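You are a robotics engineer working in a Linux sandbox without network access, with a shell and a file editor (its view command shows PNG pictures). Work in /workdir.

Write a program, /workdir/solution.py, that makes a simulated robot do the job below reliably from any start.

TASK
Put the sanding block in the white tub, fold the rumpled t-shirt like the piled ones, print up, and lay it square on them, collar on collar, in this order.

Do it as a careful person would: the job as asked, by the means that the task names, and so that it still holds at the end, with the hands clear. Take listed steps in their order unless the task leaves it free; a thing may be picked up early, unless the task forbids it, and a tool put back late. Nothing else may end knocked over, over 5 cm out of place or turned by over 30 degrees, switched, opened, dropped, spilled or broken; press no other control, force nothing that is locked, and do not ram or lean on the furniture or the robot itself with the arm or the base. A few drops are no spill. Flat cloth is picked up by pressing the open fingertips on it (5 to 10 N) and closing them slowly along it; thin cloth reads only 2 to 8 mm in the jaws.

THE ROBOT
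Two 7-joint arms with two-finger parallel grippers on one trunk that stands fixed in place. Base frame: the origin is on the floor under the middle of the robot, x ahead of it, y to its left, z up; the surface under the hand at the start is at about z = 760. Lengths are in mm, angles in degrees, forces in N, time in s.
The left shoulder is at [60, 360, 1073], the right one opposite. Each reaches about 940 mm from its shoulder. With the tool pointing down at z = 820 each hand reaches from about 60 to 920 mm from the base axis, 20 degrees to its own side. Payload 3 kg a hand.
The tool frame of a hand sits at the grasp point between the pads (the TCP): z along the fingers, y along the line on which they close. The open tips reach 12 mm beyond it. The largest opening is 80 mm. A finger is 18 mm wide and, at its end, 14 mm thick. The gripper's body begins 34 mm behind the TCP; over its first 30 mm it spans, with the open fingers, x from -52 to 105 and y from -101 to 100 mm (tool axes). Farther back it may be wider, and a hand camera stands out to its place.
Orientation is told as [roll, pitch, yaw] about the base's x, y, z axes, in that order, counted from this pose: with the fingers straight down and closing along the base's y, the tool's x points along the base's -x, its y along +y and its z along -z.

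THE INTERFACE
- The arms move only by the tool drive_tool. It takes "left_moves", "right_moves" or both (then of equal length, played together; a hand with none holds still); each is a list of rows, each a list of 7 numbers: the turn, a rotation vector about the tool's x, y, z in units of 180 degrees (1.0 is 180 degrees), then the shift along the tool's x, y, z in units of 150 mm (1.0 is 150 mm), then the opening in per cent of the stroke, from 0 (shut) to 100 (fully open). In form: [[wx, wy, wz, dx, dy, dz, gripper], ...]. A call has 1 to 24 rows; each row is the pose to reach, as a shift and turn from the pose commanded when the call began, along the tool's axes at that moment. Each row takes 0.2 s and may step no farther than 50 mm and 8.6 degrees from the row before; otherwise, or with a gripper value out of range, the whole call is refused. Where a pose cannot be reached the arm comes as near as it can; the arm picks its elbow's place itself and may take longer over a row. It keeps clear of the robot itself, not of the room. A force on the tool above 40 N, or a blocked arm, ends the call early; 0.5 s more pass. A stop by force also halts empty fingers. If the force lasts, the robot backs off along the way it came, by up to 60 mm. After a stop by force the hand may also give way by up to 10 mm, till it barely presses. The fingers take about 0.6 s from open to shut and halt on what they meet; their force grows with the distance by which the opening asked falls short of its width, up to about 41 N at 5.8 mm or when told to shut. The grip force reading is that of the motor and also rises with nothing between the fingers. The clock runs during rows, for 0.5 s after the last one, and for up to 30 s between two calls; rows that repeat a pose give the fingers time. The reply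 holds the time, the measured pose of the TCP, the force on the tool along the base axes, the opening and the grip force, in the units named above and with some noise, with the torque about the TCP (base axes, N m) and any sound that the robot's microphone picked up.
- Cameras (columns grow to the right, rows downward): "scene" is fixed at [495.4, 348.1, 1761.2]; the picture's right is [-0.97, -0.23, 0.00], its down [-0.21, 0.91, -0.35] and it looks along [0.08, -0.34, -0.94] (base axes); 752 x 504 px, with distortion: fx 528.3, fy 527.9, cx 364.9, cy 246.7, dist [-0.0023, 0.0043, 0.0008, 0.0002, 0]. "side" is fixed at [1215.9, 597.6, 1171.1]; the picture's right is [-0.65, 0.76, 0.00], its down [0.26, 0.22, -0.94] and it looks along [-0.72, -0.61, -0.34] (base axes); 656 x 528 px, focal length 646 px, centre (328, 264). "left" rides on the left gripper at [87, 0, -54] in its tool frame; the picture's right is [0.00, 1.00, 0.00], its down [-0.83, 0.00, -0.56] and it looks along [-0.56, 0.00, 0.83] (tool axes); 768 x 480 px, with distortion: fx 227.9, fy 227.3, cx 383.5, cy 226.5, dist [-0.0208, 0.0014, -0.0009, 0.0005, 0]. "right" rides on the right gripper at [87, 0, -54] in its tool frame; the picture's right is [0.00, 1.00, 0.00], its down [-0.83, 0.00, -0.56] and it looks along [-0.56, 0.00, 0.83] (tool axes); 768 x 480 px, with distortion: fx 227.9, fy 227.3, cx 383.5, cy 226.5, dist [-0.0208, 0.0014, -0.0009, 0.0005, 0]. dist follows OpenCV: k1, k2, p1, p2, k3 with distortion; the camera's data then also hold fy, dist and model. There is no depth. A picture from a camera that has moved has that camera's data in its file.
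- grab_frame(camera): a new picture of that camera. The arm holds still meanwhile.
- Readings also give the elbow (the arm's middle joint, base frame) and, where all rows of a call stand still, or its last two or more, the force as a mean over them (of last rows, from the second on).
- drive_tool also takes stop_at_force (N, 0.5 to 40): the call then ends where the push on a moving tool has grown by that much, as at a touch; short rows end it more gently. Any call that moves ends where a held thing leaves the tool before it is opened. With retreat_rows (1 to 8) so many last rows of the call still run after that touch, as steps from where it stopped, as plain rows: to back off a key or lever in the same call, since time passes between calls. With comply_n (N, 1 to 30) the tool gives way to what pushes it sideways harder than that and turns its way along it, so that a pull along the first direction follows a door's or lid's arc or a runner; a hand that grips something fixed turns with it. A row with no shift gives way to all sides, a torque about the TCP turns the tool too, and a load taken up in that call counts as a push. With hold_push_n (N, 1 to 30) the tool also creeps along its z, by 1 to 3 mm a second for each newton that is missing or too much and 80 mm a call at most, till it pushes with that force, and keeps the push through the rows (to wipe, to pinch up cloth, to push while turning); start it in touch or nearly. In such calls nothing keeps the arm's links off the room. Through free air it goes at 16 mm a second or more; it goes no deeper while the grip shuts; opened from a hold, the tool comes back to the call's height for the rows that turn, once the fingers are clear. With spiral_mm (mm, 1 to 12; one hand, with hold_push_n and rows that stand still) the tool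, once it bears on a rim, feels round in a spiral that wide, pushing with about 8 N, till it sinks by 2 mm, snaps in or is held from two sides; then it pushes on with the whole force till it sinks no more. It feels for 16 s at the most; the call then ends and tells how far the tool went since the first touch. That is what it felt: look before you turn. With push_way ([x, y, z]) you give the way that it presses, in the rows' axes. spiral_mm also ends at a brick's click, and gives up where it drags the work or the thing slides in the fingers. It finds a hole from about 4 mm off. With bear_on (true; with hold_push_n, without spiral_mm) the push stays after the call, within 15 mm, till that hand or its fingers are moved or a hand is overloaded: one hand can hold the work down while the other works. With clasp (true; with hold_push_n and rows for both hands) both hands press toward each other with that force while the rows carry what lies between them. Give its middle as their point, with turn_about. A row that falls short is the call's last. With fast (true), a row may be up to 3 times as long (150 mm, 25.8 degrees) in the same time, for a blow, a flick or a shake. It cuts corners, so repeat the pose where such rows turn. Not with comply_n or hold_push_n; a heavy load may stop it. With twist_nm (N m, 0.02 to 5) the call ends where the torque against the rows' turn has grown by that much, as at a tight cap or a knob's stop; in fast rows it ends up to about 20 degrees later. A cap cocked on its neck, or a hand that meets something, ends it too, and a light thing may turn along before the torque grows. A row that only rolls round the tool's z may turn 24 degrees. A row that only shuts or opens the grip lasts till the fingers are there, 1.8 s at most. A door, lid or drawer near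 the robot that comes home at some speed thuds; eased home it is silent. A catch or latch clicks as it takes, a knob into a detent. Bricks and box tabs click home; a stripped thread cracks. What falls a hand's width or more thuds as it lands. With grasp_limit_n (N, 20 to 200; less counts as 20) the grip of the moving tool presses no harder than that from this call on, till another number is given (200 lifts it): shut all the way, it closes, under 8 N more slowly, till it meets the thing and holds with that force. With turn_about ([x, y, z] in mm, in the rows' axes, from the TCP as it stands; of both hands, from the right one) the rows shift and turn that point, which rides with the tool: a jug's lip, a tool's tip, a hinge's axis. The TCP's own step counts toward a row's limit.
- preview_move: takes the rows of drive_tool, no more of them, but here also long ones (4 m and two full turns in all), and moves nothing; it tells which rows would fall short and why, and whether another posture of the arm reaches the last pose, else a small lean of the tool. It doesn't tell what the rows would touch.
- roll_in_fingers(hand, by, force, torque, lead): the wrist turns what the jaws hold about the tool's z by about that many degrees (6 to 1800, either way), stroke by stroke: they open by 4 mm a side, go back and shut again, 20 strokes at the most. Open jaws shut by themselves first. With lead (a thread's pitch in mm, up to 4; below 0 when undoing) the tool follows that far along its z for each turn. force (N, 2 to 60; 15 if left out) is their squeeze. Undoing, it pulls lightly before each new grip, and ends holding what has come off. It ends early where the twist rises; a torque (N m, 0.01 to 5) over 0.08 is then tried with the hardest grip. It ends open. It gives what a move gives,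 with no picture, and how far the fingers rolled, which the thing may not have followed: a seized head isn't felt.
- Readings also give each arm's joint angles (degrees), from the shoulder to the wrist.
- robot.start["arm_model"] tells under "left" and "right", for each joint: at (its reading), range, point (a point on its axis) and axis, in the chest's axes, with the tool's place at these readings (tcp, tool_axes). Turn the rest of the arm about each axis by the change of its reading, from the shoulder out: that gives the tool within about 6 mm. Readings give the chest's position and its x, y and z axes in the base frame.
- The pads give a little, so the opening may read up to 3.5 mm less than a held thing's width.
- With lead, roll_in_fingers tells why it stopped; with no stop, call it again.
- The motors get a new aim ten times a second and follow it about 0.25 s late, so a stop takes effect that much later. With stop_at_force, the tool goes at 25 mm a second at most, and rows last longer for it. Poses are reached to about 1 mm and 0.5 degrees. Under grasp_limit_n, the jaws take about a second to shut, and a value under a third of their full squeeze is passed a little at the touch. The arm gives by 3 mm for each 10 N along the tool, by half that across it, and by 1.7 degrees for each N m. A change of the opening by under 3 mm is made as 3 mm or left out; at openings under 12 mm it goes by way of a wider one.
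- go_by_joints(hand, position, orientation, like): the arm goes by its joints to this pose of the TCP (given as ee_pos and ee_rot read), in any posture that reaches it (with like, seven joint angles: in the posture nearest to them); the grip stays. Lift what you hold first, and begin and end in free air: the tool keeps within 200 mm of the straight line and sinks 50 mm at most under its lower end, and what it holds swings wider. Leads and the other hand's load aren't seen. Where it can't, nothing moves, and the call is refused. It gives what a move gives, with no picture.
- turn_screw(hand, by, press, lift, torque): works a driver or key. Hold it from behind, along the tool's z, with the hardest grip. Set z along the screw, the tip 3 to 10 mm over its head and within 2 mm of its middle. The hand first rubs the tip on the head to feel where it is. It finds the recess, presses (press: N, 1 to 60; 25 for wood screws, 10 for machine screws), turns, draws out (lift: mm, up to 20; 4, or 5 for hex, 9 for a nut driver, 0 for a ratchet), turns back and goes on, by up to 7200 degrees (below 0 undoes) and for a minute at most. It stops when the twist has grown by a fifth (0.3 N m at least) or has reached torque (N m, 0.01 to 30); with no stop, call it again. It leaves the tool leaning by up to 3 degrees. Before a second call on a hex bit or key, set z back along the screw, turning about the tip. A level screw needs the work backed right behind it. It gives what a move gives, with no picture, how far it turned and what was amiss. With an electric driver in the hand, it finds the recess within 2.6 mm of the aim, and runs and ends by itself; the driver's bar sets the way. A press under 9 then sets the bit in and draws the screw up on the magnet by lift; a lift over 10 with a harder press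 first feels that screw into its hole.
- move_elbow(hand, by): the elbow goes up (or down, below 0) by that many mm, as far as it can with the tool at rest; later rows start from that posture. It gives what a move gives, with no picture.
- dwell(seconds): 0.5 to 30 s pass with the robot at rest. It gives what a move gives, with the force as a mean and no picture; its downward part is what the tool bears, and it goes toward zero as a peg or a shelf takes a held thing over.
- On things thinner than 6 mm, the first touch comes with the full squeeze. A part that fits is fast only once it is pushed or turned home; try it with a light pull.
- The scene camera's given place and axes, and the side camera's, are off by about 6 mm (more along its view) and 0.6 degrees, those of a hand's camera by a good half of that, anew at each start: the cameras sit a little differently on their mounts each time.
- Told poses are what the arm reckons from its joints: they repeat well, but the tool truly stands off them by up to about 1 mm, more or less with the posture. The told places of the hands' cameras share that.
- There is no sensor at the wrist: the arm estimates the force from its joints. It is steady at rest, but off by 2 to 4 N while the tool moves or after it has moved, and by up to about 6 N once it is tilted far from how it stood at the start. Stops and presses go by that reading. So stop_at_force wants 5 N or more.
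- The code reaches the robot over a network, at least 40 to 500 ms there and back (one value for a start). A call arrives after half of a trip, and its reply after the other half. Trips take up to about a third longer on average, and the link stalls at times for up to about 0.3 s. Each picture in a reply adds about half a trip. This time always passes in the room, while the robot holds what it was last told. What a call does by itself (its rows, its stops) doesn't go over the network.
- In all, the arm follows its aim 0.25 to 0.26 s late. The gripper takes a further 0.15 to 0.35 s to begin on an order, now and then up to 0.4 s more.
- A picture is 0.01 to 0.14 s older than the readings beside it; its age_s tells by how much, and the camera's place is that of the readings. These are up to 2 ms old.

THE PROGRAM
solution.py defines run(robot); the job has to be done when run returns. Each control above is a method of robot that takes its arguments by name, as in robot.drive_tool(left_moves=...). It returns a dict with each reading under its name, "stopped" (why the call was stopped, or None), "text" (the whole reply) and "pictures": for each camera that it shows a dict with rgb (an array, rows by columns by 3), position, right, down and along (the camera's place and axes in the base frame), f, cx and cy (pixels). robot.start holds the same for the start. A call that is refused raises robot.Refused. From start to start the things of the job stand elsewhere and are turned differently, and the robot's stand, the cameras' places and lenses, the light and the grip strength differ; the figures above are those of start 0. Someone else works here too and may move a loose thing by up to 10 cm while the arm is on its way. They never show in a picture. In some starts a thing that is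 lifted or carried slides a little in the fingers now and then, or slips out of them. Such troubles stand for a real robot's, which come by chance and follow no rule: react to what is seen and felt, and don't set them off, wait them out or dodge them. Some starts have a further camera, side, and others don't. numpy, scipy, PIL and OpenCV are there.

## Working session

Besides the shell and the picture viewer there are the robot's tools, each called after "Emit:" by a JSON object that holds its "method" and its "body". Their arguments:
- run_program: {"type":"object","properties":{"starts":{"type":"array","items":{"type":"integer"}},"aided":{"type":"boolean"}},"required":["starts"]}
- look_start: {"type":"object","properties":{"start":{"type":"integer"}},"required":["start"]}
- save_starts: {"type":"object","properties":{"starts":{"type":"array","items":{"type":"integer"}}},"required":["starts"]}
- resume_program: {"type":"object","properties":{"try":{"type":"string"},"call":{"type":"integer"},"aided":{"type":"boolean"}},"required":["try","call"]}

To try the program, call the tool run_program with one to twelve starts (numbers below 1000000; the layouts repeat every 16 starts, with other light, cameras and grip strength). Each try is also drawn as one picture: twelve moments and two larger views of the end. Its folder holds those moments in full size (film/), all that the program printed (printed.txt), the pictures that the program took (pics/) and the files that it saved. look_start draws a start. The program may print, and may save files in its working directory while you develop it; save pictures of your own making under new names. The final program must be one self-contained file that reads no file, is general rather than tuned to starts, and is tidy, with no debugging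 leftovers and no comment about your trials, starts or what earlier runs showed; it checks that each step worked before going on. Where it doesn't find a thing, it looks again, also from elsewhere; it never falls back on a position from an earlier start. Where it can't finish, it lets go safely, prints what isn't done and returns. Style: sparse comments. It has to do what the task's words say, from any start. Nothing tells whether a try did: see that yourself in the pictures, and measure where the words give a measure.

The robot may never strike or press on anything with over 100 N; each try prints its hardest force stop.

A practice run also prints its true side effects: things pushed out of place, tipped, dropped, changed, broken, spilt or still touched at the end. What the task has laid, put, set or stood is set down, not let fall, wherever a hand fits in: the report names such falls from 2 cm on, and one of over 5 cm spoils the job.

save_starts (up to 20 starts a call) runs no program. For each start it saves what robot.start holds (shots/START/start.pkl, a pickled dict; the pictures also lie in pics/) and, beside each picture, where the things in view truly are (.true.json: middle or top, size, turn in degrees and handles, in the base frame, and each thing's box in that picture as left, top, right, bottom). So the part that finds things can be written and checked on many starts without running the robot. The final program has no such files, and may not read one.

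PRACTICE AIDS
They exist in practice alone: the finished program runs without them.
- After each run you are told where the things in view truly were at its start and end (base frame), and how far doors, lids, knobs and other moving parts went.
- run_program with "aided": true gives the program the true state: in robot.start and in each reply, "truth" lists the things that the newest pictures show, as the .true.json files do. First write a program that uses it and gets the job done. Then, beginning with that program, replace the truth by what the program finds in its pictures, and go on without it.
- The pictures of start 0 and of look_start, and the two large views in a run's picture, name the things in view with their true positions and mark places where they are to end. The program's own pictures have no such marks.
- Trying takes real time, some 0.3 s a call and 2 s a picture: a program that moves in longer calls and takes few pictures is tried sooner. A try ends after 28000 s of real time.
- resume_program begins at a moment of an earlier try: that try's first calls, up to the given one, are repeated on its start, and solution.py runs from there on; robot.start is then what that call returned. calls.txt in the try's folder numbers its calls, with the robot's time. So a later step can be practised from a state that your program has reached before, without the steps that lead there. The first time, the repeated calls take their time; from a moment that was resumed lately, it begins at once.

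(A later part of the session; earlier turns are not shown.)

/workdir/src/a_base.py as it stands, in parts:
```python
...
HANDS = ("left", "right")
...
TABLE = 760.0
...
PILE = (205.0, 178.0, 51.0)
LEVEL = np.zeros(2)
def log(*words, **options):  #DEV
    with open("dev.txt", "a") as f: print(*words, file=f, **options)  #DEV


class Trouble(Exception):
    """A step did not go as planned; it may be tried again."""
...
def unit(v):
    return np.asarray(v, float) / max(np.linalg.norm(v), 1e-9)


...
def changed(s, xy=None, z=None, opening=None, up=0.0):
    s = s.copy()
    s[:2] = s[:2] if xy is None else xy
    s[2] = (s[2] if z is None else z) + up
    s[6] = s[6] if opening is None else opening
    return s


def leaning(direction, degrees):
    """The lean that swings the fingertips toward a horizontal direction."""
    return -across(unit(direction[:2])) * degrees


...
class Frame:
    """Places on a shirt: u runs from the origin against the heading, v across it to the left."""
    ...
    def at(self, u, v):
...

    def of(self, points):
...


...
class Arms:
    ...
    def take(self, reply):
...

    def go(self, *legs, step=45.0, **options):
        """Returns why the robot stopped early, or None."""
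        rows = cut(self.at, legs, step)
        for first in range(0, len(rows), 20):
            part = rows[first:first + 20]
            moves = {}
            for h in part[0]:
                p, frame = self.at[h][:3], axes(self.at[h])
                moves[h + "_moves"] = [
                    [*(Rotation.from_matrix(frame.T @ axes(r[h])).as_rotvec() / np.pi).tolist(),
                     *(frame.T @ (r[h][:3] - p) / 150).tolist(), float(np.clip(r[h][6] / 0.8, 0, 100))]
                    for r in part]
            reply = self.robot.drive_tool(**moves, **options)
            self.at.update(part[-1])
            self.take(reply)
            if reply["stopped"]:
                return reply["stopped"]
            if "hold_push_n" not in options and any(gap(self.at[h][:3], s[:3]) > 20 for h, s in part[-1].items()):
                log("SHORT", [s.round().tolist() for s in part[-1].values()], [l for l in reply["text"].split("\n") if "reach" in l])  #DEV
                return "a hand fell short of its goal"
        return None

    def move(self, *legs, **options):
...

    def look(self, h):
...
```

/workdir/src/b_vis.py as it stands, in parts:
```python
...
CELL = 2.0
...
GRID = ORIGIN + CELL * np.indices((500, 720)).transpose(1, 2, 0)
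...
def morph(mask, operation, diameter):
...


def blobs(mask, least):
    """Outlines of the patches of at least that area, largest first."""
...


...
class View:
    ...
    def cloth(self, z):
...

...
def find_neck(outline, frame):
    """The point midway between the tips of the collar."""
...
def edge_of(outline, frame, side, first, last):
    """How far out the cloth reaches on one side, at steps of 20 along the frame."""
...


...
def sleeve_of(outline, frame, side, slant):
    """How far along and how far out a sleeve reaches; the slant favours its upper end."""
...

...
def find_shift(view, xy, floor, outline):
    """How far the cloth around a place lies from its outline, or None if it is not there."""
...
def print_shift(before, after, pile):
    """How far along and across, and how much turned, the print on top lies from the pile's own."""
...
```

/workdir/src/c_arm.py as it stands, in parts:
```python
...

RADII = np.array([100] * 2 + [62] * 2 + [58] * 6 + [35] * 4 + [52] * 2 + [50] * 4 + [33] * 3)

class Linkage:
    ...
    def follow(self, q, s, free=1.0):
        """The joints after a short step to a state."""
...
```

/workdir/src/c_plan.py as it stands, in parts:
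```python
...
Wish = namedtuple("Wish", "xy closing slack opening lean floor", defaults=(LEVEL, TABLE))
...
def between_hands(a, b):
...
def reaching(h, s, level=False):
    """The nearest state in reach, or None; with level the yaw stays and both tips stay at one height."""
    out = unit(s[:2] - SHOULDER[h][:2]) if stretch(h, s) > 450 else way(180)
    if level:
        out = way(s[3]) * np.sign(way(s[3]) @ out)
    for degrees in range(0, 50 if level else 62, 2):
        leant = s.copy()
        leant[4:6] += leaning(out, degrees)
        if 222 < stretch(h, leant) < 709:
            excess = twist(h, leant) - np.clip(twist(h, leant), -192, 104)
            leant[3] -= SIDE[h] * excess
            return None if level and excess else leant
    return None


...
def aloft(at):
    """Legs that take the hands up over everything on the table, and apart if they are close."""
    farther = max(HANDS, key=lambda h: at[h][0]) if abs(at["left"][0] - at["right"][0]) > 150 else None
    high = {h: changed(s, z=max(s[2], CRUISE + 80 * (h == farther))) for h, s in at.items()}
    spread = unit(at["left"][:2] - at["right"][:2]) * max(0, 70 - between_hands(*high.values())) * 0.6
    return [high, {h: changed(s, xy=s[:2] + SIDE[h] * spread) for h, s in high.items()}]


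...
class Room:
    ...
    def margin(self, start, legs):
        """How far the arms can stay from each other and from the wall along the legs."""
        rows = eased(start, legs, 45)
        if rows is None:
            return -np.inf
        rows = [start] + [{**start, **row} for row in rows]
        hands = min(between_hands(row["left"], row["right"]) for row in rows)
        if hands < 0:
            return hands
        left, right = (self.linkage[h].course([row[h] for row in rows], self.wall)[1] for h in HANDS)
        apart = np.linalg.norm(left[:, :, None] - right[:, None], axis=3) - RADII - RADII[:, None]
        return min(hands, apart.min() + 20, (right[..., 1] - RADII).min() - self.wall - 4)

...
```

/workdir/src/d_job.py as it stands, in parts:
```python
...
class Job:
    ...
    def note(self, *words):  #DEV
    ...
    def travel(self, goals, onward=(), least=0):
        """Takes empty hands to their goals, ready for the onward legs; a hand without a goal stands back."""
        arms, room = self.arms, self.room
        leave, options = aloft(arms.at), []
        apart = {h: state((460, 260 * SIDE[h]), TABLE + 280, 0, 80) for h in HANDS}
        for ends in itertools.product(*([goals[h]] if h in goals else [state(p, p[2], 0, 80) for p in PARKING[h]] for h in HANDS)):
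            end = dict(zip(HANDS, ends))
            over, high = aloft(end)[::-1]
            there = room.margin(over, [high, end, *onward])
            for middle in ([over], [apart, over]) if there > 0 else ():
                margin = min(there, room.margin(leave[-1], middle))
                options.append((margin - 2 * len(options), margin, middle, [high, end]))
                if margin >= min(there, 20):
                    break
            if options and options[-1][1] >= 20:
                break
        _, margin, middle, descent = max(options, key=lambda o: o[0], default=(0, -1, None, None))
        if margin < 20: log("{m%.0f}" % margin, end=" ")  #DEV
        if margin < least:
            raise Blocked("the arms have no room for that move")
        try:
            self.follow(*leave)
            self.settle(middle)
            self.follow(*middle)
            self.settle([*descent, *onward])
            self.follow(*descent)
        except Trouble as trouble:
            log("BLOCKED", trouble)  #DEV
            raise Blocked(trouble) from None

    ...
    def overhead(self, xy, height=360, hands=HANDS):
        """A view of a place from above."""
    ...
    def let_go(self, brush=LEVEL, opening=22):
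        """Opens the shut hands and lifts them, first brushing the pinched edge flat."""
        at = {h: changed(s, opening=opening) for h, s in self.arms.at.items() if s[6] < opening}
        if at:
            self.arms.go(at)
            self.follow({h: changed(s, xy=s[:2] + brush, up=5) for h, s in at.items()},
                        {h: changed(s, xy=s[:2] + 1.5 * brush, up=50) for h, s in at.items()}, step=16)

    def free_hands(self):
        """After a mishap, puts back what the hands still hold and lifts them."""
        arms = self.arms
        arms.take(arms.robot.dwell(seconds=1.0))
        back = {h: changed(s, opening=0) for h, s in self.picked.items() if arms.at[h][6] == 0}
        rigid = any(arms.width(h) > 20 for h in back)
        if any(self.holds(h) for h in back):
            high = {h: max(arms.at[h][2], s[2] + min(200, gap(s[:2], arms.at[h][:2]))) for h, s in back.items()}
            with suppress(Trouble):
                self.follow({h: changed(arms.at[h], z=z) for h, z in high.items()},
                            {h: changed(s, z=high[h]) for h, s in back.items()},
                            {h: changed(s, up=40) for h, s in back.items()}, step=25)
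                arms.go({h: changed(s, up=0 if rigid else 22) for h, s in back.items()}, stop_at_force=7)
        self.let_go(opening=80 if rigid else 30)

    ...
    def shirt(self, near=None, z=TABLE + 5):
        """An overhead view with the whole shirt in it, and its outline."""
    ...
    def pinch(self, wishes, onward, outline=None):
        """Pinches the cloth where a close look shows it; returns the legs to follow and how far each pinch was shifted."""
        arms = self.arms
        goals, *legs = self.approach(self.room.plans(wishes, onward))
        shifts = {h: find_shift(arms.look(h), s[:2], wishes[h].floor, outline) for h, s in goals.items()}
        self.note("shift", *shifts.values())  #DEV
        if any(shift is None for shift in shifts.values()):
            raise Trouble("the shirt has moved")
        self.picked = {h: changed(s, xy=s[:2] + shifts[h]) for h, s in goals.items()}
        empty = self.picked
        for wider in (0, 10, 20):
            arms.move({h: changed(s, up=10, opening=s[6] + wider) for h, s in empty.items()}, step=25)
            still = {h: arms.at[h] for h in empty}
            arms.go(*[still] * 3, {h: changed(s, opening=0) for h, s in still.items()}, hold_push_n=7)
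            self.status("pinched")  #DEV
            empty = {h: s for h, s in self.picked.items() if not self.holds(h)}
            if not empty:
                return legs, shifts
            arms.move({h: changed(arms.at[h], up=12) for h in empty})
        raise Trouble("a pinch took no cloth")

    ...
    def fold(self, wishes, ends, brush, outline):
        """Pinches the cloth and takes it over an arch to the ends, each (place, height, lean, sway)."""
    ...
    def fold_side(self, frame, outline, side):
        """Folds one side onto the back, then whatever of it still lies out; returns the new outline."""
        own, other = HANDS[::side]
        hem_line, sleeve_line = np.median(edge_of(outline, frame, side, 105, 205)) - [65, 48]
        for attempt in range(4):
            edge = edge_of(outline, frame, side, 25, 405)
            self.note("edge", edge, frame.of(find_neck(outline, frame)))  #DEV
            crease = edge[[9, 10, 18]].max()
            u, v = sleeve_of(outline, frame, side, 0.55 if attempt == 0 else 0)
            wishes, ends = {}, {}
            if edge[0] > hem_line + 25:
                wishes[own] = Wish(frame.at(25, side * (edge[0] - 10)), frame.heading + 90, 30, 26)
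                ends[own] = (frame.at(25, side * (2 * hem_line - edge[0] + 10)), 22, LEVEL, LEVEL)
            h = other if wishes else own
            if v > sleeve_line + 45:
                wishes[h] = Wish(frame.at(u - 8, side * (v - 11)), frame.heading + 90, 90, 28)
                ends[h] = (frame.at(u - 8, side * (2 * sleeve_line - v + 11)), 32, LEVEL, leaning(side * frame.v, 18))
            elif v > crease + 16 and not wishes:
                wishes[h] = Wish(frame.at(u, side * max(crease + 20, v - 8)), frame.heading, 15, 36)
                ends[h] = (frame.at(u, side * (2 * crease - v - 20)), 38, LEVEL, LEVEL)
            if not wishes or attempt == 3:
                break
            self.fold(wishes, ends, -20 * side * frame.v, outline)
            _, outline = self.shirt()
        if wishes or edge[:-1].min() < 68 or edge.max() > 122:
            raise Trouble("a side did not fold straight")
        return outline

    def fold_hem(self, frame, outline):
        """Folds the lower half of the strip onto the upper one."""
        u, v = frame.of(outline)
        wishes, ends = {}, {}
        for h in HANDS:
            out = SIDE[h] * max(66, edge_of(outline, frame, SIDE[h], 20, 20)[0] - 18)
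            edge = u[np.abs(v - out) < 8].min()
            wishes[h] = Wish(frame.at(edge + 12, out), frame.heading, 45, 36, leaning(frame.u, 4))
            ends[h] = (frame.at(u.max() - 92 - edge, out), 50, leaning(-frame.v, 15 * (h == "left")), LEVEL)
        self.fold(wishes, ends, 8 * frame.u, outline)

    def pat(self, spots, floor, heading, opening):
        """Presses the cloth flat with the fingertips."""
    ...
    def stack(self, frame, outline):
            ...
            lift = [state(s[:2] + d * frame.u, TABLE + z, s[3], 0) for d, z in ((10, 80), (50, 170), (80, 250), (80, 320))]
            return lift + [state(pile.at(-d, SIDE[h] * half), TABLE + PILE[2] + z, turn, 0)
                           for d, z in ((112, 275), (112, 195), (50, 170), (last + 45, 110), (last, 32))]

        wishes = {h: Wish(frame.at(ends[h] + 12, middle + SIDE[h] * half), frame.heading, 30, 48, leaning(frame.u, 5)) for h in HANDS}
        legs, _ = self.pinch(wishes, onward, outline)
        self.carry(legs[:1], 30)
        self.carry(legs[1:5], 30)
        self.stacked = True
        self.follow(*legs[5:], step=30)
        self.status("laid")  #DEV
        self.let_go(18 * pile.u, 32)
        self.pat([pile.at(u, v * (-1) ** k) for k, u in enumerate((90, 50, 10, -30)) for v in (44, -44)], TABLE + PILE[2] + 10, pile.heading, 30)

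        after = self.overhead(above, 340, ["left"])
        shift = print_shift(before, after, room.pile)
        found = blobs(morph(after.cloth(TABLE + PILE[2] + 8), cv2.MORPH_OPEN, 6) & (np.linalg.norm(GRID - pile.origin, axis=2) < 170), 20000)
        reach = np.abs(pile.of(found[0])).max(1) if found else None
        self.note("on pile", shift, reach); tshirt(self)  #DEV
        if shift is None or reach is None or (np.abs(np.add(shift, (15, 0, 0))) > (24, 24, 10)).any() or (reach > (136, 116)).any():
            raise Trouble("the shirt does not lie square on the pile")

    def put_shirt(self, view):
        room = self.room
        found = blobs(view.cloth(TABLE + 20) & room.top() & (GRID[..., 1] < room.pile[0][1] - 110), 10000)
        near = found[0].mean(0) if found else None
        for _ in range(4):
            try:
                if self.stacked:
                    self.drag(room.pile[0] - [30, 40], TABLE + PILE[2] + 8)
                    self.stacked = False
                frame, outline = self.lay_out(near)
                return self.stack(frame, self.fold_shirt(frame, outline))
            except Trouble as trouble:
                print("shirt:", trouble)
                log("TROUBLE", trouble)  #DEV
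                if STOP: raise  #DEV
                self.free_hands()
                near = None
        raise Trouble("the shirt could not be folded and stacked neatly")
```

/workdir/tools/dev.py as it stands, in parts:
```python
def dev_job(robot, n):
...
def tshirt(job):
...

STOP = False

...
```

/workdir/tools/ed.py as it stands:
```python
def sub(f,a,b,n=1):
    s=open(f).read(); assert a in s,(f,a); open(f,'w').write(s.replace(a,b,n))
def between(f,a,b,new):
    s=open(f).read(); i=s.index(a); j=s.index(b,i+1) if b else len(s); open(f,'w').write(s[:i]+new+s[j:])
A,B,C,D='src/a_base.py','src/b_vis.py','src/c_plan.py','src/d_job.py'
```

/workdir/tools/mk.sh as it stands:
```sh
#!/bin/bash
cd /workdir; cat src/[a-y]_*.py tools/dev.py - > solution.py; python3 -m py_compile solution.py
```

```bash
cd /workdir; cat src/b_vis.py
```

```text
# Seeing. Pictures are mapped onto horizontal planes, in a grid whose rows run along x.

CELL = 2.0
ORIGIN = np.array([100.0, -760.0])
GRID = ORIGIN + CELL * np.indices((500, 720)).transpose(1, 2, 0)


def to_mm(pixels):
    return ORIGIN + CELL * np.asarray(pixels, float).reshape(-1, 2)[:, ::-1]


def to_pixels(points):
    return ((np.asarray(points, float) - ORIGIN) / CELL)[..., ::-1]


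def sample(layer, points):
    uv = to_pixels(np.reshape(points, (-1, 1, 2))).astype(np.float32)
    values = cv2.remap(layer.astype(np.float32), uv[..., 0], uv[..., 1], cv2.INTER_LINEAR)
    return values.reshape(np.shape(points)[:-1])


def filled(points):
    mask = np.zeros(GRID.shape[:2], np.uint8)
    hull = cv2.convexHull(np.round(to_pixels(points) * 16).astype(np.int32))
    return cv2.fillConvexPoly(mask, hull, 1, cv2.LINE_8, 4) > 0


def morph(mask, operation, diameter):
    n = 2 * int(diameter / CELL / 2) + 1
    return cv2.morphologyEx(mask.astype(np.uint8), operation, cv2.getStructuringElement(cv2.MORPH_ELLIPSE, (n, n))) > 0


def blobs(mask, least):
    """Outlines of the patches of at least that area, largest first."""
    found = cv2.findContours(mask.astype(np.uint8), cv2.RETR_EXTERNAL, cv2.CHAIN_APPROX_NONE)[0]
    return sorted((o for o in map(to_mm, found) if area(o) >= least), key=area, reverse=True)


def area(outline):
    return cv2.contourArea(outline.astype(np.float32))


def inside(outline):
    mask = np.zeros(GRID.shape[:2], np.uint8)
    return cv2.fillPoly(mask, [np.round(to_pixels(outline)).astype(np.int32)], 1) > 0


def bounding(outline):
    """Centre, yaw of the long side, length and width of the smallest rectangle."""
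    centre, (a, b), yaw = cv2.minAreaRect(outline.astype(np.float32))
    return np.array(centre), yaw + 90 * (b > a), max(a, b), min(a, b)


def corners_of(box):
    return np.array(list(itertools.product(*box)), float)


class View:
    """A picture of a hand camera, with its colours measured against the tablecloth."""

    def __init__(self, picture, hand, opening, tint=None):
        self.picture = picture
        self.eye = np.asarray(picture["position"], float)
        rgb = cv2.GaussianBlur(picture["rgb"].astype(np.float32), (0, 0), 0.6) + 6
        seen = np.ones(rgb.shape[:2], np.uint8)
        own = [((-55, 36), (-104, 104), (-45, -32))]
        for side in (1, -1):
            own.append(((-13, 13), side * (opening / 2 + np.array([-3, 22])), (-15, 15)))
            own.append(((-16, 18), side * (opening / 2 + np.array([2, 42])), (-40, -12)))
        for box in own:
            uv = self.project(hand[:3] + corners_of(box) @ axes(hand).T, bent=False)
            cv2.fillConvexPoly(seen, cv2.convexHull(uv.astype(np.int32)), 0)
        red, yellow = np.log(rgb[..., 0] / rgb[..., 1]), np.log(rgb[..., 1] / rgb[..., 2])
        self.image = np.dstack([red, yellow, rgb[..., :2].max(-1), seen])
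        self.planes = {}
        red, yellow, light, seen = self.plane(TABLE)
        pale = seen & (np.abs(yellow) < 0.3) & (np.abs(red) < 0.3) & (GRID[..., 1] > -450) & (GRID[..., 0] < 750)
        pale &= (light > 0.6 * np.percentile(light[pale], 95)) & (light < 252)
        self.tint = tint or (np.median(red[pale]), np.median(yellow[pale]))
        self.image = (self.image - [*self.tint, 0, 0]) / [1, 1, np.median(light[pale]), 1]
        self.planes = {}

    def project(self, points, bent=True):
        c = self.picture
        d = points - self.eye
        depth = np.maximum(d @ c["along"], 1.0)
        x, y = d @ c["right"] / depth, d @ c["down"] / depth
        if bent:
            k1, k2, p1, p2, k3 = c.get("dist", np.zeros(5))
            r2 = np.minimum(x * x + y * y, 5.0)
            k = 1 + r2 * (k1 + r2 * (k2 + r2 * k3))
            x, y = x * k + 2 * p1 * x * y + p2 * (r2 + 2 * x * x), y * k + p1 * (r2 + 2 * y * y) + 2 * p2 * x * y
        return np.stack([c["cx"] + c["f"] * x, c["cy"] + c.get("fy", c["f"]) * y], -1)

    def plane(self, z):
        """Redness, yellowness, brightness and visibility of the plane at height z."""
        if z not in self.planes:
            uv = self.project(np.dstack([GRID, np.full(GRID.shape[:2], z)])).clip(-1e4, 1e4).astype(np.float32)
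            top = cv2.remap(self.image.astype(np.float32), uv[..., 0], uv[..., 1], cv2.INTER_LINEAR)
            self.planes[z] = top[..., 0], top[..., 1], top[..., 2], top[..., 3] > 0.99
        return self.planes[z]

    def cloth(self, z):
        red, yellow, light, seen = self.plane(z)
        plain = seen & (yellow > 0.4) & (yellow > 1.5 * red) & (light > 0.2)
        printed = (yellow > 0.25) | (red > 0.25)
        return plain | printed & morph(plain, cv2.MORPH_CLOSE, 50)

    def berries(self, z):
        red, yellow, light, seen = self.plane(z)
        return seen & (red > 0.36) & (red > 0.75 * yellow) & (light > 0.4)

    def shadow(self, outline, z_low, z_high, z):
        """Where an upright prism appears on the plane at height z."""
        return np.vstack([self.eye[:2] + (outline - self.eye[:2]) * (self.eye[2] - z) / (self.eye[2] - h)
                          for h in (z_low, z_high)])

    def fit_box(self, mask, known, size, centre, yaw, taper=0.0):
        """Fits a box that stands on the table to a mask at the height of its top."""
        top = TABLE + size[2]
        gain = np.where(mask, 1, -1) * known

        def covered(q):
            foot = rectangle(q[:2], q[2], size[0] - taper, size[1] - taper)
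            return filled(np.vstack([rectangle(q[:2], q[2], *size[:2]), self.shadow(foot, TABLE, TABLE, top)]))

        best = np.array([*centre, yaw])
        score = gain[covered(best)].sum()
        for step in (16, 8, 4, 2, 1):
            better = True
            while better:
                better = False
                for move in np.vstack([np.eye(3), -np.eye(3)]) * [1, 1, 100 / size[0]] * step:
                    new = gain[covered(best + move)].sum()
                    if new > score:
                        best, score, better = best + move, new, True
        model = covered(best) & known
        match = (model & mask).sum() / max((model | mask & known).sum(), 1)
        return best[:2], best[2], match * min(1.0, known[covered(best)].mean() / 0.6)


def find_table(view):
    """The table's near edge, its right end and the front of what stands at its back."""
    _, _, light, seen = view.plane(TABLE)
    light = np.ma.array(light, mask=~seen)
    x, y = GRID[:, 0, 0], GRID[0, :, 1]

    def rise(profile, places):
        jump = (profile[8:] - profile[:-8]).filled(0)
        k = np.convolve(jump, np.hanning(7), "same").argmax()
        return places[k + 4] if jump[k] > 0.12 else None

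    near = rise(np.ma.median(light[x < 560][:, np.abs(y) < 350], axis=1), x)
    if near is None:
        return None
    right = rise(np.ma.median(light[(x > near + 20) & (x < near + 280)][:, y < -350], axis=0), y)
    if right is None:
        return None
    dark = morph(light.filled(1) < 0.42, cv2.MORPH_OPEN, 6) & (GRID[..., 0] > near + 350)
    dark = dark[:, (y > right + 100) & (y < right + 600)]
    if dark.any(0).sum() < 20:
        return None
    return near, right, np.percentile(x[dark.argmax(0)][dark.any(0)], 25)


def find_tub(view, region):
    """Centre and yaw of the tub, which is whiter than the tablecloth."""
    red, yellow, light, seen = view.plane(TABLE + TUB[2])
    known = seen & (red < 0.3) & (yellow < 0.4)
    fits = []
    for level in (0.075, 0.055, 0.1):
        white = known & region & (cv2.GaussianBlur(red, (0, 0), 2) > level) & (yellow < 0.2) & (light > 0.35)
        white = morph(morph(morph(white, cv2.MORPH_OPEN, 14), cv2.MORPH_CLOSE, 14), cv2.MORPH_OPEN, 50)
        for outline in blobs(white, 25000)[:4]:
            centre, yaw, length, _ = bounding(outline)
            if length < 480:
                fits += [view.fit_box(inside(outline), known, TUB, centre, yaw + turn, 30) for turn in (0, 90)]
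        if any(f[2] > 0.92 for f in fits):
            break
    best = max(fits, key=lambda f: f[2], default=None)
    if best: log("tubfit %.2f" % best[2], end=" ")  #DEV
    return best[:2] if best and best[2] > 0.82 else None


def find_pile(view, region):
    """Centre of the pile and the direction of its collars."""
    z = TABLE + PILE[2]
    fits = []
    for outline in blobs(morph(view.cloth(z) & region, cv2.MORPH_OPEN, 14), 25000):
        berries = view.berries(z) & inside(outline)
        centre, yaw, length, width = bounding(outline)
        if berries.sum() * CELL ** 2 > 300 and area(outline) > 0.8 * length * width:
            fit = max((view.fit_box(inside(outline), view.plane(z)[3], PILE, centre, yaw + turn, 16) for turn in (0, 90)),
                      key=lambda f: f[2])
            away = (fit[0] - GRID[berries].mean(0)) @ way(fit[1])
            fits.append((fit[0], wrap(fit[1] + 180 * (away < 0)), fit[2]))
    best = max(fits, key=lambda f: f[2], default=None)
    return best[:2] if best and best[2] > 0.85 else None


def find_block(view, region):
    """Centre, yaw and size of the block as it lies, flat or on its side."""
    fits = []
    for size in (BLOCK, (BLOCK[0], BLOCK[2], BLOCK[1])):
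        red, yellow, light, seen = view.plane(TABLE + size[2])
        red, yellow = cv2.GaussianBlur(red, (0, 0), 1), cv2.GaussianBlur(yellow, (0, 0), 1)
        cork = seen & (red > 0.15) & (yellow > 0.13) & (yellow < 1.7 * red) & (light > 0.15)
        for outline in blobs(morph(cork, cv2.MORPH_OPEN, 12), 1500):
            centre, yaw, length, _ = bounding(outline)
            if length < 150 and region[inside(outline)].mean() > 0.5 and np.median(red[inside(outline)]) > 0.23:
                fit = max((view.fit_box(inside(outline), seen, size, centre, yaw + turn) for turn in (0, 90)),
                          key=lambda f: f[2])
                fits.append((fit[0], fit[1], size, fit[2] - 0.08 * (size != BLOCK)))
    best = max(fits, key=lambda f: f[3], default=None)
    return best[:3] if best and best[3] > 0.68 else None


def find_shirt(view, region, z):
    """Outline of the shirt, or None unless all of it is in view."""
    found = blobs(morph(view.cloth(z) & region, cv2.MORPH_OPEN, 4), 12000)
    if not found or sample(~view.plane(z)[3], found[0]).mean() > 0.01:
        return None
    return found[0]


def tips_of(outline, far):
    """The two points farthest apart, left one first; with far, the one farthest ahead and its opposite."""
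    hull = cv2.convexHull(outline.astype(np.float32))[:, 0].astype(float)
    spans = np.linalg.norm(hull[:, None] - hull, axis=2)
    i = hull[:, 0].argmax() if far else spans.max(1).argmax()
    return sorted((hull[i], hull[spans[i].argmax()]), key=lambda p: -p[1])


def middle_of(outline):
    depth = cv2.distanceTransform(inside(outline).astype(np.uint8), cv2.DIST_L2, 3)
    return GRID[np.unravel_index(depth.argmax(), depth.shape)]


def grip_point(outline, tip, depth):
    """A point that far inside the cloth from a tip, and the direction in which the tip points."""
    near = GRID[inside(outline) & (np.linalg.norm(GRID - tip, axis=2) < 2 * depth + 6)]
    out = unit(tip - near.mean(0))
    return tip - depth * out, out


def fit_line(points):
    vx, vy, x, y = cv2.fitLine(points.astype(np.float32), cv2.DIST_HUBER, 0, 0.01, 0.01)[:, 0].astype(float)
    return np.array([x, y]), np.array([vx, vy])


def crossing(a, b):
    (p, u), (q, v) = a, b
    return p + u * ((q - p) @ across(v)) / (u @ across(v))


def even(outline, spacing=3.0):
    """The outline at even steps, counter-clockwise."""
    ring = np.vstack([outline, outline[:1]])
    if cv2.contourArea(outline.astype(np.float32), True) < 0:
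        ring = ring[::-1]
    run = np.r_[0, np.cumsum(np.linalg.norm(np.diff(ring, axis=0), axis=1))]
    at = np.arange(0, run[-1], spacing)
    return np.stack([np.interp(at, run, ring[:, k]) for k in (0, 1)], 1)


def find_hem(view, outline):
    """The corners of the hem: the ends of a straight, stitched edge with square ends."""
    ring = even(outline)
    n = len(ring)
    light = np.log(view.plane(TABLE + 5)[2] + 0.05)
    before, after = ring - np.roll(ring, 10, 0), np.roll(ring, -10, 0) - ring
    bend = wrap(np.degrees(np.arctan2(after[:, 1], after[:, 0]) - np.arctan2(before[:, 1], before[:, 0])))
    peaks = [i for i in range(n) if bend[i] > 30 and bend[i] >= bend[np.arange(i - 6, i + 7) % n].max()]
    best = None
    for i, j in itertools.permutations(peaks, 2):
        a, b = ring[i], ring[j]
        count = (j - i) % n
        if not 225 < gap(a, b) < 335 or count * 3 > 1.3 * gap(a, b):
            continue
        edge = ring[(i + np.arange(count)) % n]
        inward = across(unit(b - a))
        bow = np.abs((edge - a) @ inward).max()
        slant = [abs(wrap(angle_of(ring[k % n] - c) - angle_of(inward))) for k, c in ((i - 28, a), (j + 28, b))]
        profile = np.array([np.median(sample(light, edge[6:-6] + inward * d)) for d in range(5, 28, 2)])
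        stitch = np.median(profile) - profile[1:7].min()
        cost = bow / 12 + sum(slant) / 35 + abs(gap(a, b) - 303) / 35 - min(stitch, 0.1) / 0.05
        if best is None or cost < best[0]:
            best = cost, a, b
    if best: log("hemcost %.1f" % best[0], end=" ")  #DEV
    return best[1:] if best and best[0] < 3.0 else None


def hem_frame(hem):
    return Frame((hem[0] + hem[1]) / 2, angle_of(hem[1] - hem[0]) - 90)


def find_neck(outline, frame):
    """The point midway between the tips of the collar."""
    u, v = frame.of(outline)
    middle = np.median(v[u > u.max() - 30])
    tips = []
    for side in (1, -1):
        half = (side * (v - middle) > 12) & (side * (v - middle) < 85)
        if not half.any():
            return frame.at(u.max(), middle)
        tips.append(outline[half & (u > u[half].max() - 2.5)].mean(0))
    return np.mean(tips, 0)


def edge_of(outline, frame, side, first, last):
    """How far out the cloth reaches on one side, at steps of 20 along the frame."""
    u, v = frame.of(outline)
    return np.array([(side * v[np.abs(u - at) < 10]).max(initial=-1000) for at in np.arange(first, last + 1, 20)])


def lies_flat(outline, hem):
    """The frame through the middles of hem and neck, if the shirt lies spread out."""
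    frame = hem_frame(hem)
    neck = find_neck(outline, frame)
    square, frame = frame.heading, Frame(frame.origin, angle_of(frame.origin - neck))
    body = np.array([edge_of(outline, frame, side, 30, 210) for side in (1, -1)])
    shoulders = np.array([edge_of(outline, frame, side, 290, 350) for side in (1, -1)])
    log("flat? len %.0f skew %.0f body %.0f..%.0f sh %.0f" % (gap(neck, frame.origin), wrap(square - frame.heading), body.min(), body.max(), shoulders.min()), end=" ")  #DEV
    if 408 < gap(neck, frame.origin) < 455 and abs(wrap(square - frame.heading)) < 5:
        if 136 < body.min() and body.max() < 176 and shoulders.min() > 135:
            return frame
    return None


def sleeve_of(outline, frame, side, slant):
    """How far along and how far out a sleeve reaches; the slant favours its upper end."""
    u, v = frame.of(outline)
    score = np.where(u > 200, side * v + slant * u, 0)
    return np.array([u, side * v])[:, score > score.max() - 3].mean(1)


def sleeve_tip(outline, frame, side):
    u, v = sleeve_of(outline, frame, side, 0.3)
    return frame.at(u, side * v)


def find_shift(view, xy, floor, outline):
    """How far the cloth around a place lies from its outline, or None if it is not there."""
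    cloth, seen = view.cloth(floor + 5), view.plane(floor + 5)[3]
    near = seen & (np.linalg.norm(GRID - xy, axis=2) < (8 if outline is None else 45))
    if outline is None or not near.any():
        return None if near.any() and cloth[near].mean() < 0.3 else np.zeros(2)
    expected, (rows, columns) = inside(outline), np.nonzero(near)
    wrong, *shift = min(((cloth[near] != expected[rows - a, columns - b]).mean() + 0.006 * np.hypot(a, b), a, b)
                        for a, b in itertools.product(range(-7, 8), repeat=2))
    log("w%.2f" % wrong, end=" ")  #DEV
    return CELL * np.array(shift) if wrong < 0.2 else None


def print_shift(before, after, pile):
    """How far along and across, and how much turned, the print on top lies from the pile's own."""
    def print_of(view, height, turn, border):
        frame = Frame(pile[0], pile[1] + turn)
        u, v = np.meshgrid(np.arange(-50 - border, 71 + border, CELL), np.arange(-76 - border, 77 + border, CELL), indexing="ij")
        return cv2.GaussianBlur(sample(view.berries(TABLE + height), frame.at(u[..., None], v[..., None])), (0, 0), 3)

    pattern = print_of(before, PILE[2], 0, 0)
    fits = [(cv2.minMaxLoc(cv2.matchTemplate(print_of(after, PILE[2] + 24, turn, 40), pattern, cv2.TM_CCOEFF_NORMED)), turn)
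            for turn in range(-18, 19, 3)]
    (_, match, _, (column, row)), turn = max(fits, key=lambda f: f[0][1])
    log("match %.2f" % match, end=" ")  #DEV
    return (CELL * row - 40, CELL * column - 40, turn) if match > 0.55 else None
```

```bash
cd /workdir; cat > /tmp/e.py <<'EOF'
exec(open('tools/ed.py').read())
ARM='src/c_arm.py'
sub(ARM,"RADII = np.array([100] * 2 + [62] * 2","RADII = np.array([145, 125] + [62] * 2")
sub(C,"if 222 < stretch","if 245 < stretch")
sub(C,'''    spread = unit(at["left"]''','''    if between_hands(*high.values()) < min(20, between_hands(*at.values())):
        high = {h: changed(s, up=max(high[k][2] - at[k][2] for k in HANDS)) for h, s in at.items()}
    spread = unit(at["left"]''')
sub(C,'''hands = min(between_hands(row["left"], row["right"]) for row in rows)''','''hands = min(between_hands(row["left"], row["right"]) for row in rows) - 6''')
sub(D,'''there = room.margin(over, [high, end, *onward])''','''there = room.margin(over, [high, end, *onward, aloft({**end, **[end, *onward][-1]})[0]])''')
sub(A,'''    def go(self, *legs''','''    def raise_elbow(self, h):
        with suppress(self.robot.Refused):
            self.take(self.robot.move_elbow(hand=h, by=300))

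    def go(self, *legs''')
between(D,'''            self.follow({h: changed(s, xy=s[:2] + brush, up=5)''','''    def free_hands''','''            try:
                self.follow({h: changed(s, xy=s[:2] + brush, up=5) for h, s in at.items()},
                            {h: changed(s, xy=s[:2] + 1.5 * brush, up=50) for h, s in at.items()}, step=16)
            except Trouble:
                self.follow({h: changed(self.arms.at[h], up=50) for h in at})

''')
between(D,'''        shifts = {h: find_shift(arms.look(h)''','''            still = {h''','''        views = {h: arms.look(h) for h in goals}
        shifts = {h: find_shift(views[h], s[:2], wishes[h].floor, outline) for h, s in goals.items()}
        self.note("shift", *shifts.values())  #DEV
        if any(shift is None for shift in shifts.values()):
            raise Trouble("the shirt has moved")
        self.picked = {h: changed(s, xy=s[:2] + shifts[h]) for h, s in goals.items()}
        inward = {h: toward_cloth(views[h], s[:2], wishes[h].floor) for h, s in self.picked.items()}
        empty = self.picked
        for more in (0, 7, 14):
            arms.move({h: changed(s, xy=s[:2] + more * inward[h], up=10, opening=s[6] + more) for h, s in empty.items()}, step=25)
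''')
sub(B,"return CELL * np.array(shift) if wrong < 0.2 else None",'''return 0.65 * CELL * np.array(shift) if wrong < 0.2 else None


def toward_cloth(view, xy, floor):
    near = view.cloth(floor + 5) & (np.linalg.norm(GRID - xy, axis=2) < 45)
    return unit(GRID[near].mean(0) - xy) if near.any() else np.zeros(2)''')
between(D,'''        hem_line, sleeve_line = np.median''','''    def fold_hem''','''        edge = edge_of(outline, frame, side, 25, 405)
        body = np.median(edge[4:10])
        hem_line, sleeve_line = min(edge[0], body) - (69 if side > 0 else 61), body - 48
        for attempt in range(4):
            self.note("edge", edge, frame.of(find_neck(outline, frame)))  #DEV
            crease = edge[[9, 10, 18]].max()
            u, v = sleeve_of(outline, frame, side, 0.55 if attempt == 0 else 0)
            wishes, ends = {}, {}
            if edge[0] > hem_line + 25:
                wishes[own] = Wish(frame.at(25, side * (edge[0] - 12)), frame.heading + 90, 30, 26)
                ends[own] = (frame.at(25, side * (2 * hem_line - edge[0] + 12)), 22, LEVEL, LEVEL)
            h = other if wishes else own
            if v > sleeve_line + 45:
                wishes[h] = Wish(frame.at(u - 8, side * (v - 12)), frame.heading + 90, 90, 28)
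                ends[h] = (frame.at(u - 8, side * (2 * sleeve_line - v + 12)), 32, LEVEL, leaning(side * frame.v, 18))
            elif v > crease + 16 and not wishes:
                wishes[h] = Wish(frame.at(u, side * max(crease + 20, v - 8)), frame.heading, 15, 36)
                ends[h] = (frame.at(u, side * (2 * crease - v - 20)), 38, LEVEL, LEVEL)
            if not wishes or attempt == 3:
                break
            try:
                self.fold(wishes, ends, -20 * side * frame.v, outline)
            except Trouble as trouble:
                if attempt == 0:
                    raise
                print("folding:", trouble)
                self.free_hands()
            _, outline = self.shirt()
            edge = edge_of(outline, frame, side, 25, 405)
        if wishes or edge[:-1].min() < 58 or edge.max() > 122:
            raise Trouble("a side did not fold straight")
        return outline

''')
sub(D,'''        self.stacked = True
''','''        self.arms.raise_elbow("left")
        self.stacked = True
''')
EOF
python3 /tmp/e.py; cat tools/fin.py tools/score.py tools/brief.sh; tail -8 runs/043_start39/calls.txt; tail -5 runs/043_start39/dev.txt
```

```text
# usage: fin.py RUN starts : packet, and the pile after stacking with the true pile (green) and true shirt corners (red)
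exec(open('/workdir/tools/u.py').read()); exec(open('/workdir/tools/kin.py').read())
os.path.exists("/workdir/view/a.png") and os.remove("/workdir/view/a.png")
R=[]
for run in sys.argv[1].split(','):
  for d in runs(int(run)):
    st=startno(d)
    if len(sys.argv)>2 and str(st) not in sys.argv[2].split(','): continue
    fs=[f for f in sorted(glob.glob(d+'/pics/*_left.png')) if loadpic(f)['position'][2]>1090]
    pic=loadpic(fs[-1]); x,y,yaw=LAY[st%16][2]
    c=Canvas(pic,x-160,x+160,y-140,y+140,z=830,k=1.3,grid=0)
    c.poly(rectangle(np.array([x,y],float),yaw,189,229),(0,160,0))
    if os.path.exists(d+'/log.pkl'):
        T=[t for n,kw,r in loadlog(d) for t in r.get('truth',[]) if t['name']=='yellow t-shirt']
        if T: c.dot(np.array(T[-1]['corners'])[:,:2]); c.dot(np.array(T[-1]['own_corners']+[T[-1]['neck']])[:,:2],(255,0,0))
    cv2.putText(c.im,'%s/%d'%(run,st),(5,15),0,.5,(0,0,255),1); R.append(c.im)
per=min(4,len(R)) if len(R)!=6 else 3
while len(R)%per: R.append(R[0]*0)
cv2.imwrite('/workdir/view/a.png',np.vstack([np.hstack(R[i:i+per]) for i in range(0,len(R),per)]))
# usage: score.py RUN[,RUN] : the true end state in the true pile's frame (a along toward the collar, b to the left)
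exec(open('/workdir/tools/u.py').read())
for run in sys.argv[1].split(','):
  for d in runs(int(run)):
    if not os.path.exists(d+'/log.pkl'): continue
    L=loadlog(d); T=[t for n,kw,r in L for t in r.get('truth',[]) if t['name']=='yellow t-shirt']
    if not T: continue
    x,y,yaw=LAY[startno(d)%16][2]; u=way(yaw+90); t=T[-1]
    f=lambda P:str([[int((p[:2]-[x,y])@u),int((p[:2]-[x,y])@across(u)),int(p[2])] for p in np.array(P)]).replace(' ','')
    print(d[-12:].strip('/s'),'box',f(t['corners']),'own',f(t['own_corners']),'neck',f([t['neck']]),'top',t['top_z'])
if len(sys.argv)>2: print(t)
#!/bin/bash
cd /workdir; for d in $(ls -d runs/$(printf %03d $1)_* | sort -t t -k3 -n); do echo "== ${d##*_} rounds $(grep -c lay_out $d/dev.txt)"; python3 - $d <<'PY'
import re,sys
t=open(sys.argv[1]+'/dev.txt').read()
E=[eval(e) for e in re.findall(r'\] edge (\[.*?\])',t)]
print(' edges',*['%d/%d/%d^%d'%(e[0],e[9],e[18],max(e)) for e in E])
for l in t.split('\n'):
    if re.search('packet|on pile|TROUBLE|BLOCKED|trouble|Error|SHORT|FLAT',l): print(' ',re.sub(r'\{.*?\} ','',l).replace(', ',',')[:190])
PY
done
173 344.9 s drive_tool
174 346.4 s drive_tool
175 347.4 s drive_tool
176 349.0 s drive_tool
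177 350.6 s drive_tool
178 351.4 s drive_tool
179 351.5 s grab_frame
180 351.9 s grab_frame
[308] pinched l[515,-32,780,-86,-1,5] w7.5 r[520,-180,780,94,0,5] w7.5
[321] laid l[395,431,844,-91,0,0] w7.0 r[393,289,843,89,0,0] w7.0
{l -68>0} {l 21>-22} [346] patted None l[494,401,869,-1,0,0] w29.0
match 0.98 [351] on pile [-18, 0, -3] [123, 108]
TRUE {'corners':[[577,276,818],[567,451,808],[356,443,811],[354,267,827]],'top_z':848,'own_corners':[[503,473,775],[525,312,812],[484,290,832],[481,345,825]],'neck':[580,344,812]}
```

```bash
cd /workdir; cat > /tmp/e.py <<'EOF'
exec(open('tools/ed.py').read())
between(D,'''        self.pat([pile.at(u, v * (-1)''','''    def put_shirt''','''        spots = [pile.at(u, v * (-1) ** k) for k, u in enumerate((90, 50, 10, -30)) for v in (44, -44)]
        self.pat(spots, TABLE + PILE[2] + 10, pile.heading, 30)
        self.inspect(before, pile)

    def inspect(self, before, pile):
        """Checks from above each side that the shirt lies square on the pile with nothing sticking out."""
        near = np.linalg.norm(GRID - pile.origin, axis=2) < 190
        for side in (1, -1):
            view = self.overhead(pile.at(0, 95 * side), 340, ["left"])
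            found = blobs(morph(view.cloth(TABLE + PILE[2] + 8) & near, cv2.MORPH_OPEN, 6), 20000)
            shift = print_shift(before, view, self.room.pile)
            if not found or shift is None:
                raise Trouble("the print does not show on top of the pile")
            edge = edge_of(found[0], pile, side, -90, 90)
            ends = np.abs(pile.of(found[0])[0]).max()
            self.note("on pile", shift, ends, edge); tshirt(self)  #DEV
            if (np.abs(np.add(shift, (15, 0, 0))) > (24, 24, 10)).any() or ends > 136 or edge.max() > min(118, np.median(edge) + 14):
                log("not square")  #DEV
                if not LAX: raise Trouble("the shirt does not lie square on the pile")

''')
sub('tools/dev.py',"STOP = False","STOP = LAX = False")
EOF
python3 /tmp/e.py
tools/mk.sh <<'EOF'

LAX = True
@guarded
def run(robot):
    job = dev_job(robot, 39)
    room = job.room
    room.pile = (np.array([462.,355.]), 1.0)
    before = job.overhead(room.pile[0], 340, ["left"])
    pile = Frame(Frame(*room.pile).at(-6, -3), room.pile[1] - 1)
    job.inspect(before, pile)
    side(robot)
    job.stacked = True
    job.put_shirt(before)
    side(robot)
EOF
grep "\] pile" runs/043_start39/dev.txt
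```

```text
[297] pile [[458, 360], 0]
```

```bash
cd /workdir; sed -i 's/np.array(\[462.,355.\]), 1.0/np.array([458.,360.]), 0.0/' solution.py; tail -14 solution.py
```

```text
LAX = True
@guarded
def run(robot):
    job = dev_job(robot, 39)
    room = job.room
    room.pile = (np.array([458.,360.]), 0.0)
    before = job.overhead(room.pile[0], 340, ["left"])
    pile = Frame(Frame(*room.pile).at(-6, -3), room.pile[1] - 1)
    job.inspect(before, pile)
    side(robot)
    job.stacked = True
    job.put_shirt(before)
    side(robot)
```

Emit:
{"method": "resume_program", "body": {"try": "043_start39", "call": 180, "aided": true}}

```text
start 39: the program ran to its end; ended at 2114 s after 860 calls; force stops 0; side effects: none; picture: runs/045_start39/film.png
truly, at the start (base frame, mm): sanding block middle [592.0, -284.0, 774.0], turned 146.0 degrees; shirt tub top [745.0, 305.0, 764.0], turned -90.0 degrees; yellow t-shirt middle [475.0, 37.0, 792.0], its own corners (two of the hem, then the upper outer ends) [[397.0, 23.0, 761.0], [468.0, 40.0, 761.0], [535.0, -56.0, 761.0], [412.0, 107.0, 761.0]], the middle of its top edge [561.0, 24.0, 765.0], 20% lying open; drying box door middle [851.0, -176.0, 887.0], turned to 0.0 degrees (shut 0.0, open 110.0); folded yellow t-shirt middle [469.0, 358.0, 800.0], turned -89.0 degrees; folded yellow t-shirt middle [468.0, 350.0, 779.0], turned -91.0 degrees; shirt pile board middle [468.0, 353.0, 764.0], turned -90.0 degrees; drying box knob middle [844.0, -354.0, 840.0], turned to -35.0 degrees (shut -35.0, open 35.0); white tub middle [745.0, 305.0, 800.0], turned -90.0 degrees; drying box plug middle [770.0, -548.0, 920.0], turned -180.0 degrees; drying box cord middle [822.0, -490.0, 791.0]
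truly, at the end (base frame, mm): sanding block middle [772.0, 309.0, 778.0], turned -177.0 degrees; shirt tub top [745.0, 305.0, 764.0], turned -90.0 degrees; yellow t-shirt middle [451.0, 360.0, 823.0], its own corners (two of the hem, then the upper outer ends) [[501.0, 391.0, 812.0], [498.0, 316.0, 814.0], [494.0, 332.0, 812.0], [522.0, 407.0, 812.0]], the middle of its top edge [594.0, 353.0, 812.0], 30% lying open; folded yellow t-shirt middle [469.0, 358.0, 800.0], turned -89.0 degrees; folded yellow t-shirt middle [468.0, 350.0, 779.0], turned -91.0 degrees; shirt pile board middle [468.0, 353.0, 764.0], turned -90.0 degrees; white tub middle [745.0, 305.0, 800.0], turned -90.0 degrees
truly, parts that move: drying box door turns from 0 (shut) to 110 (open) degrees: 0 at the start, 0 to 0 on the way, 0 at the end; drying box knob turns from -35 (shut) to 35 (open) degrees: -35 at the start, -35 to -35 on the way, -35 at the end; press screw turns from 0 (shut) to 1620 (open) degrees: 0 at the start, 0 to 0 on the way, 0 at the end; kitchen scale tare button slides from 0 (shut) to 2 (open) mm: -0 at the start, -0 to -0 on the way, -0 at the end; press ram slides from 0 (shut) to 36 (open) mm: 0 at the start, 0 to 0 on the way, 0 at the end; press plate slides from 0 (shut) to 14 (open) mm: -0 at the start, -0 to -0 on the way, -0 at the end; drying box fan turns from 0 (shut) to 360 (open) degrees: 0 at the start, 0 to 0 on the way, 0 at the end
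spreading: a move was stopped: stopped in row 3 (left hand): the held thing left the tool; the commanded pose is now the measured one
shirt: the folded shirt is out of shape
spreading: the hands cannot get there
shirt: the hands cannot get there
```

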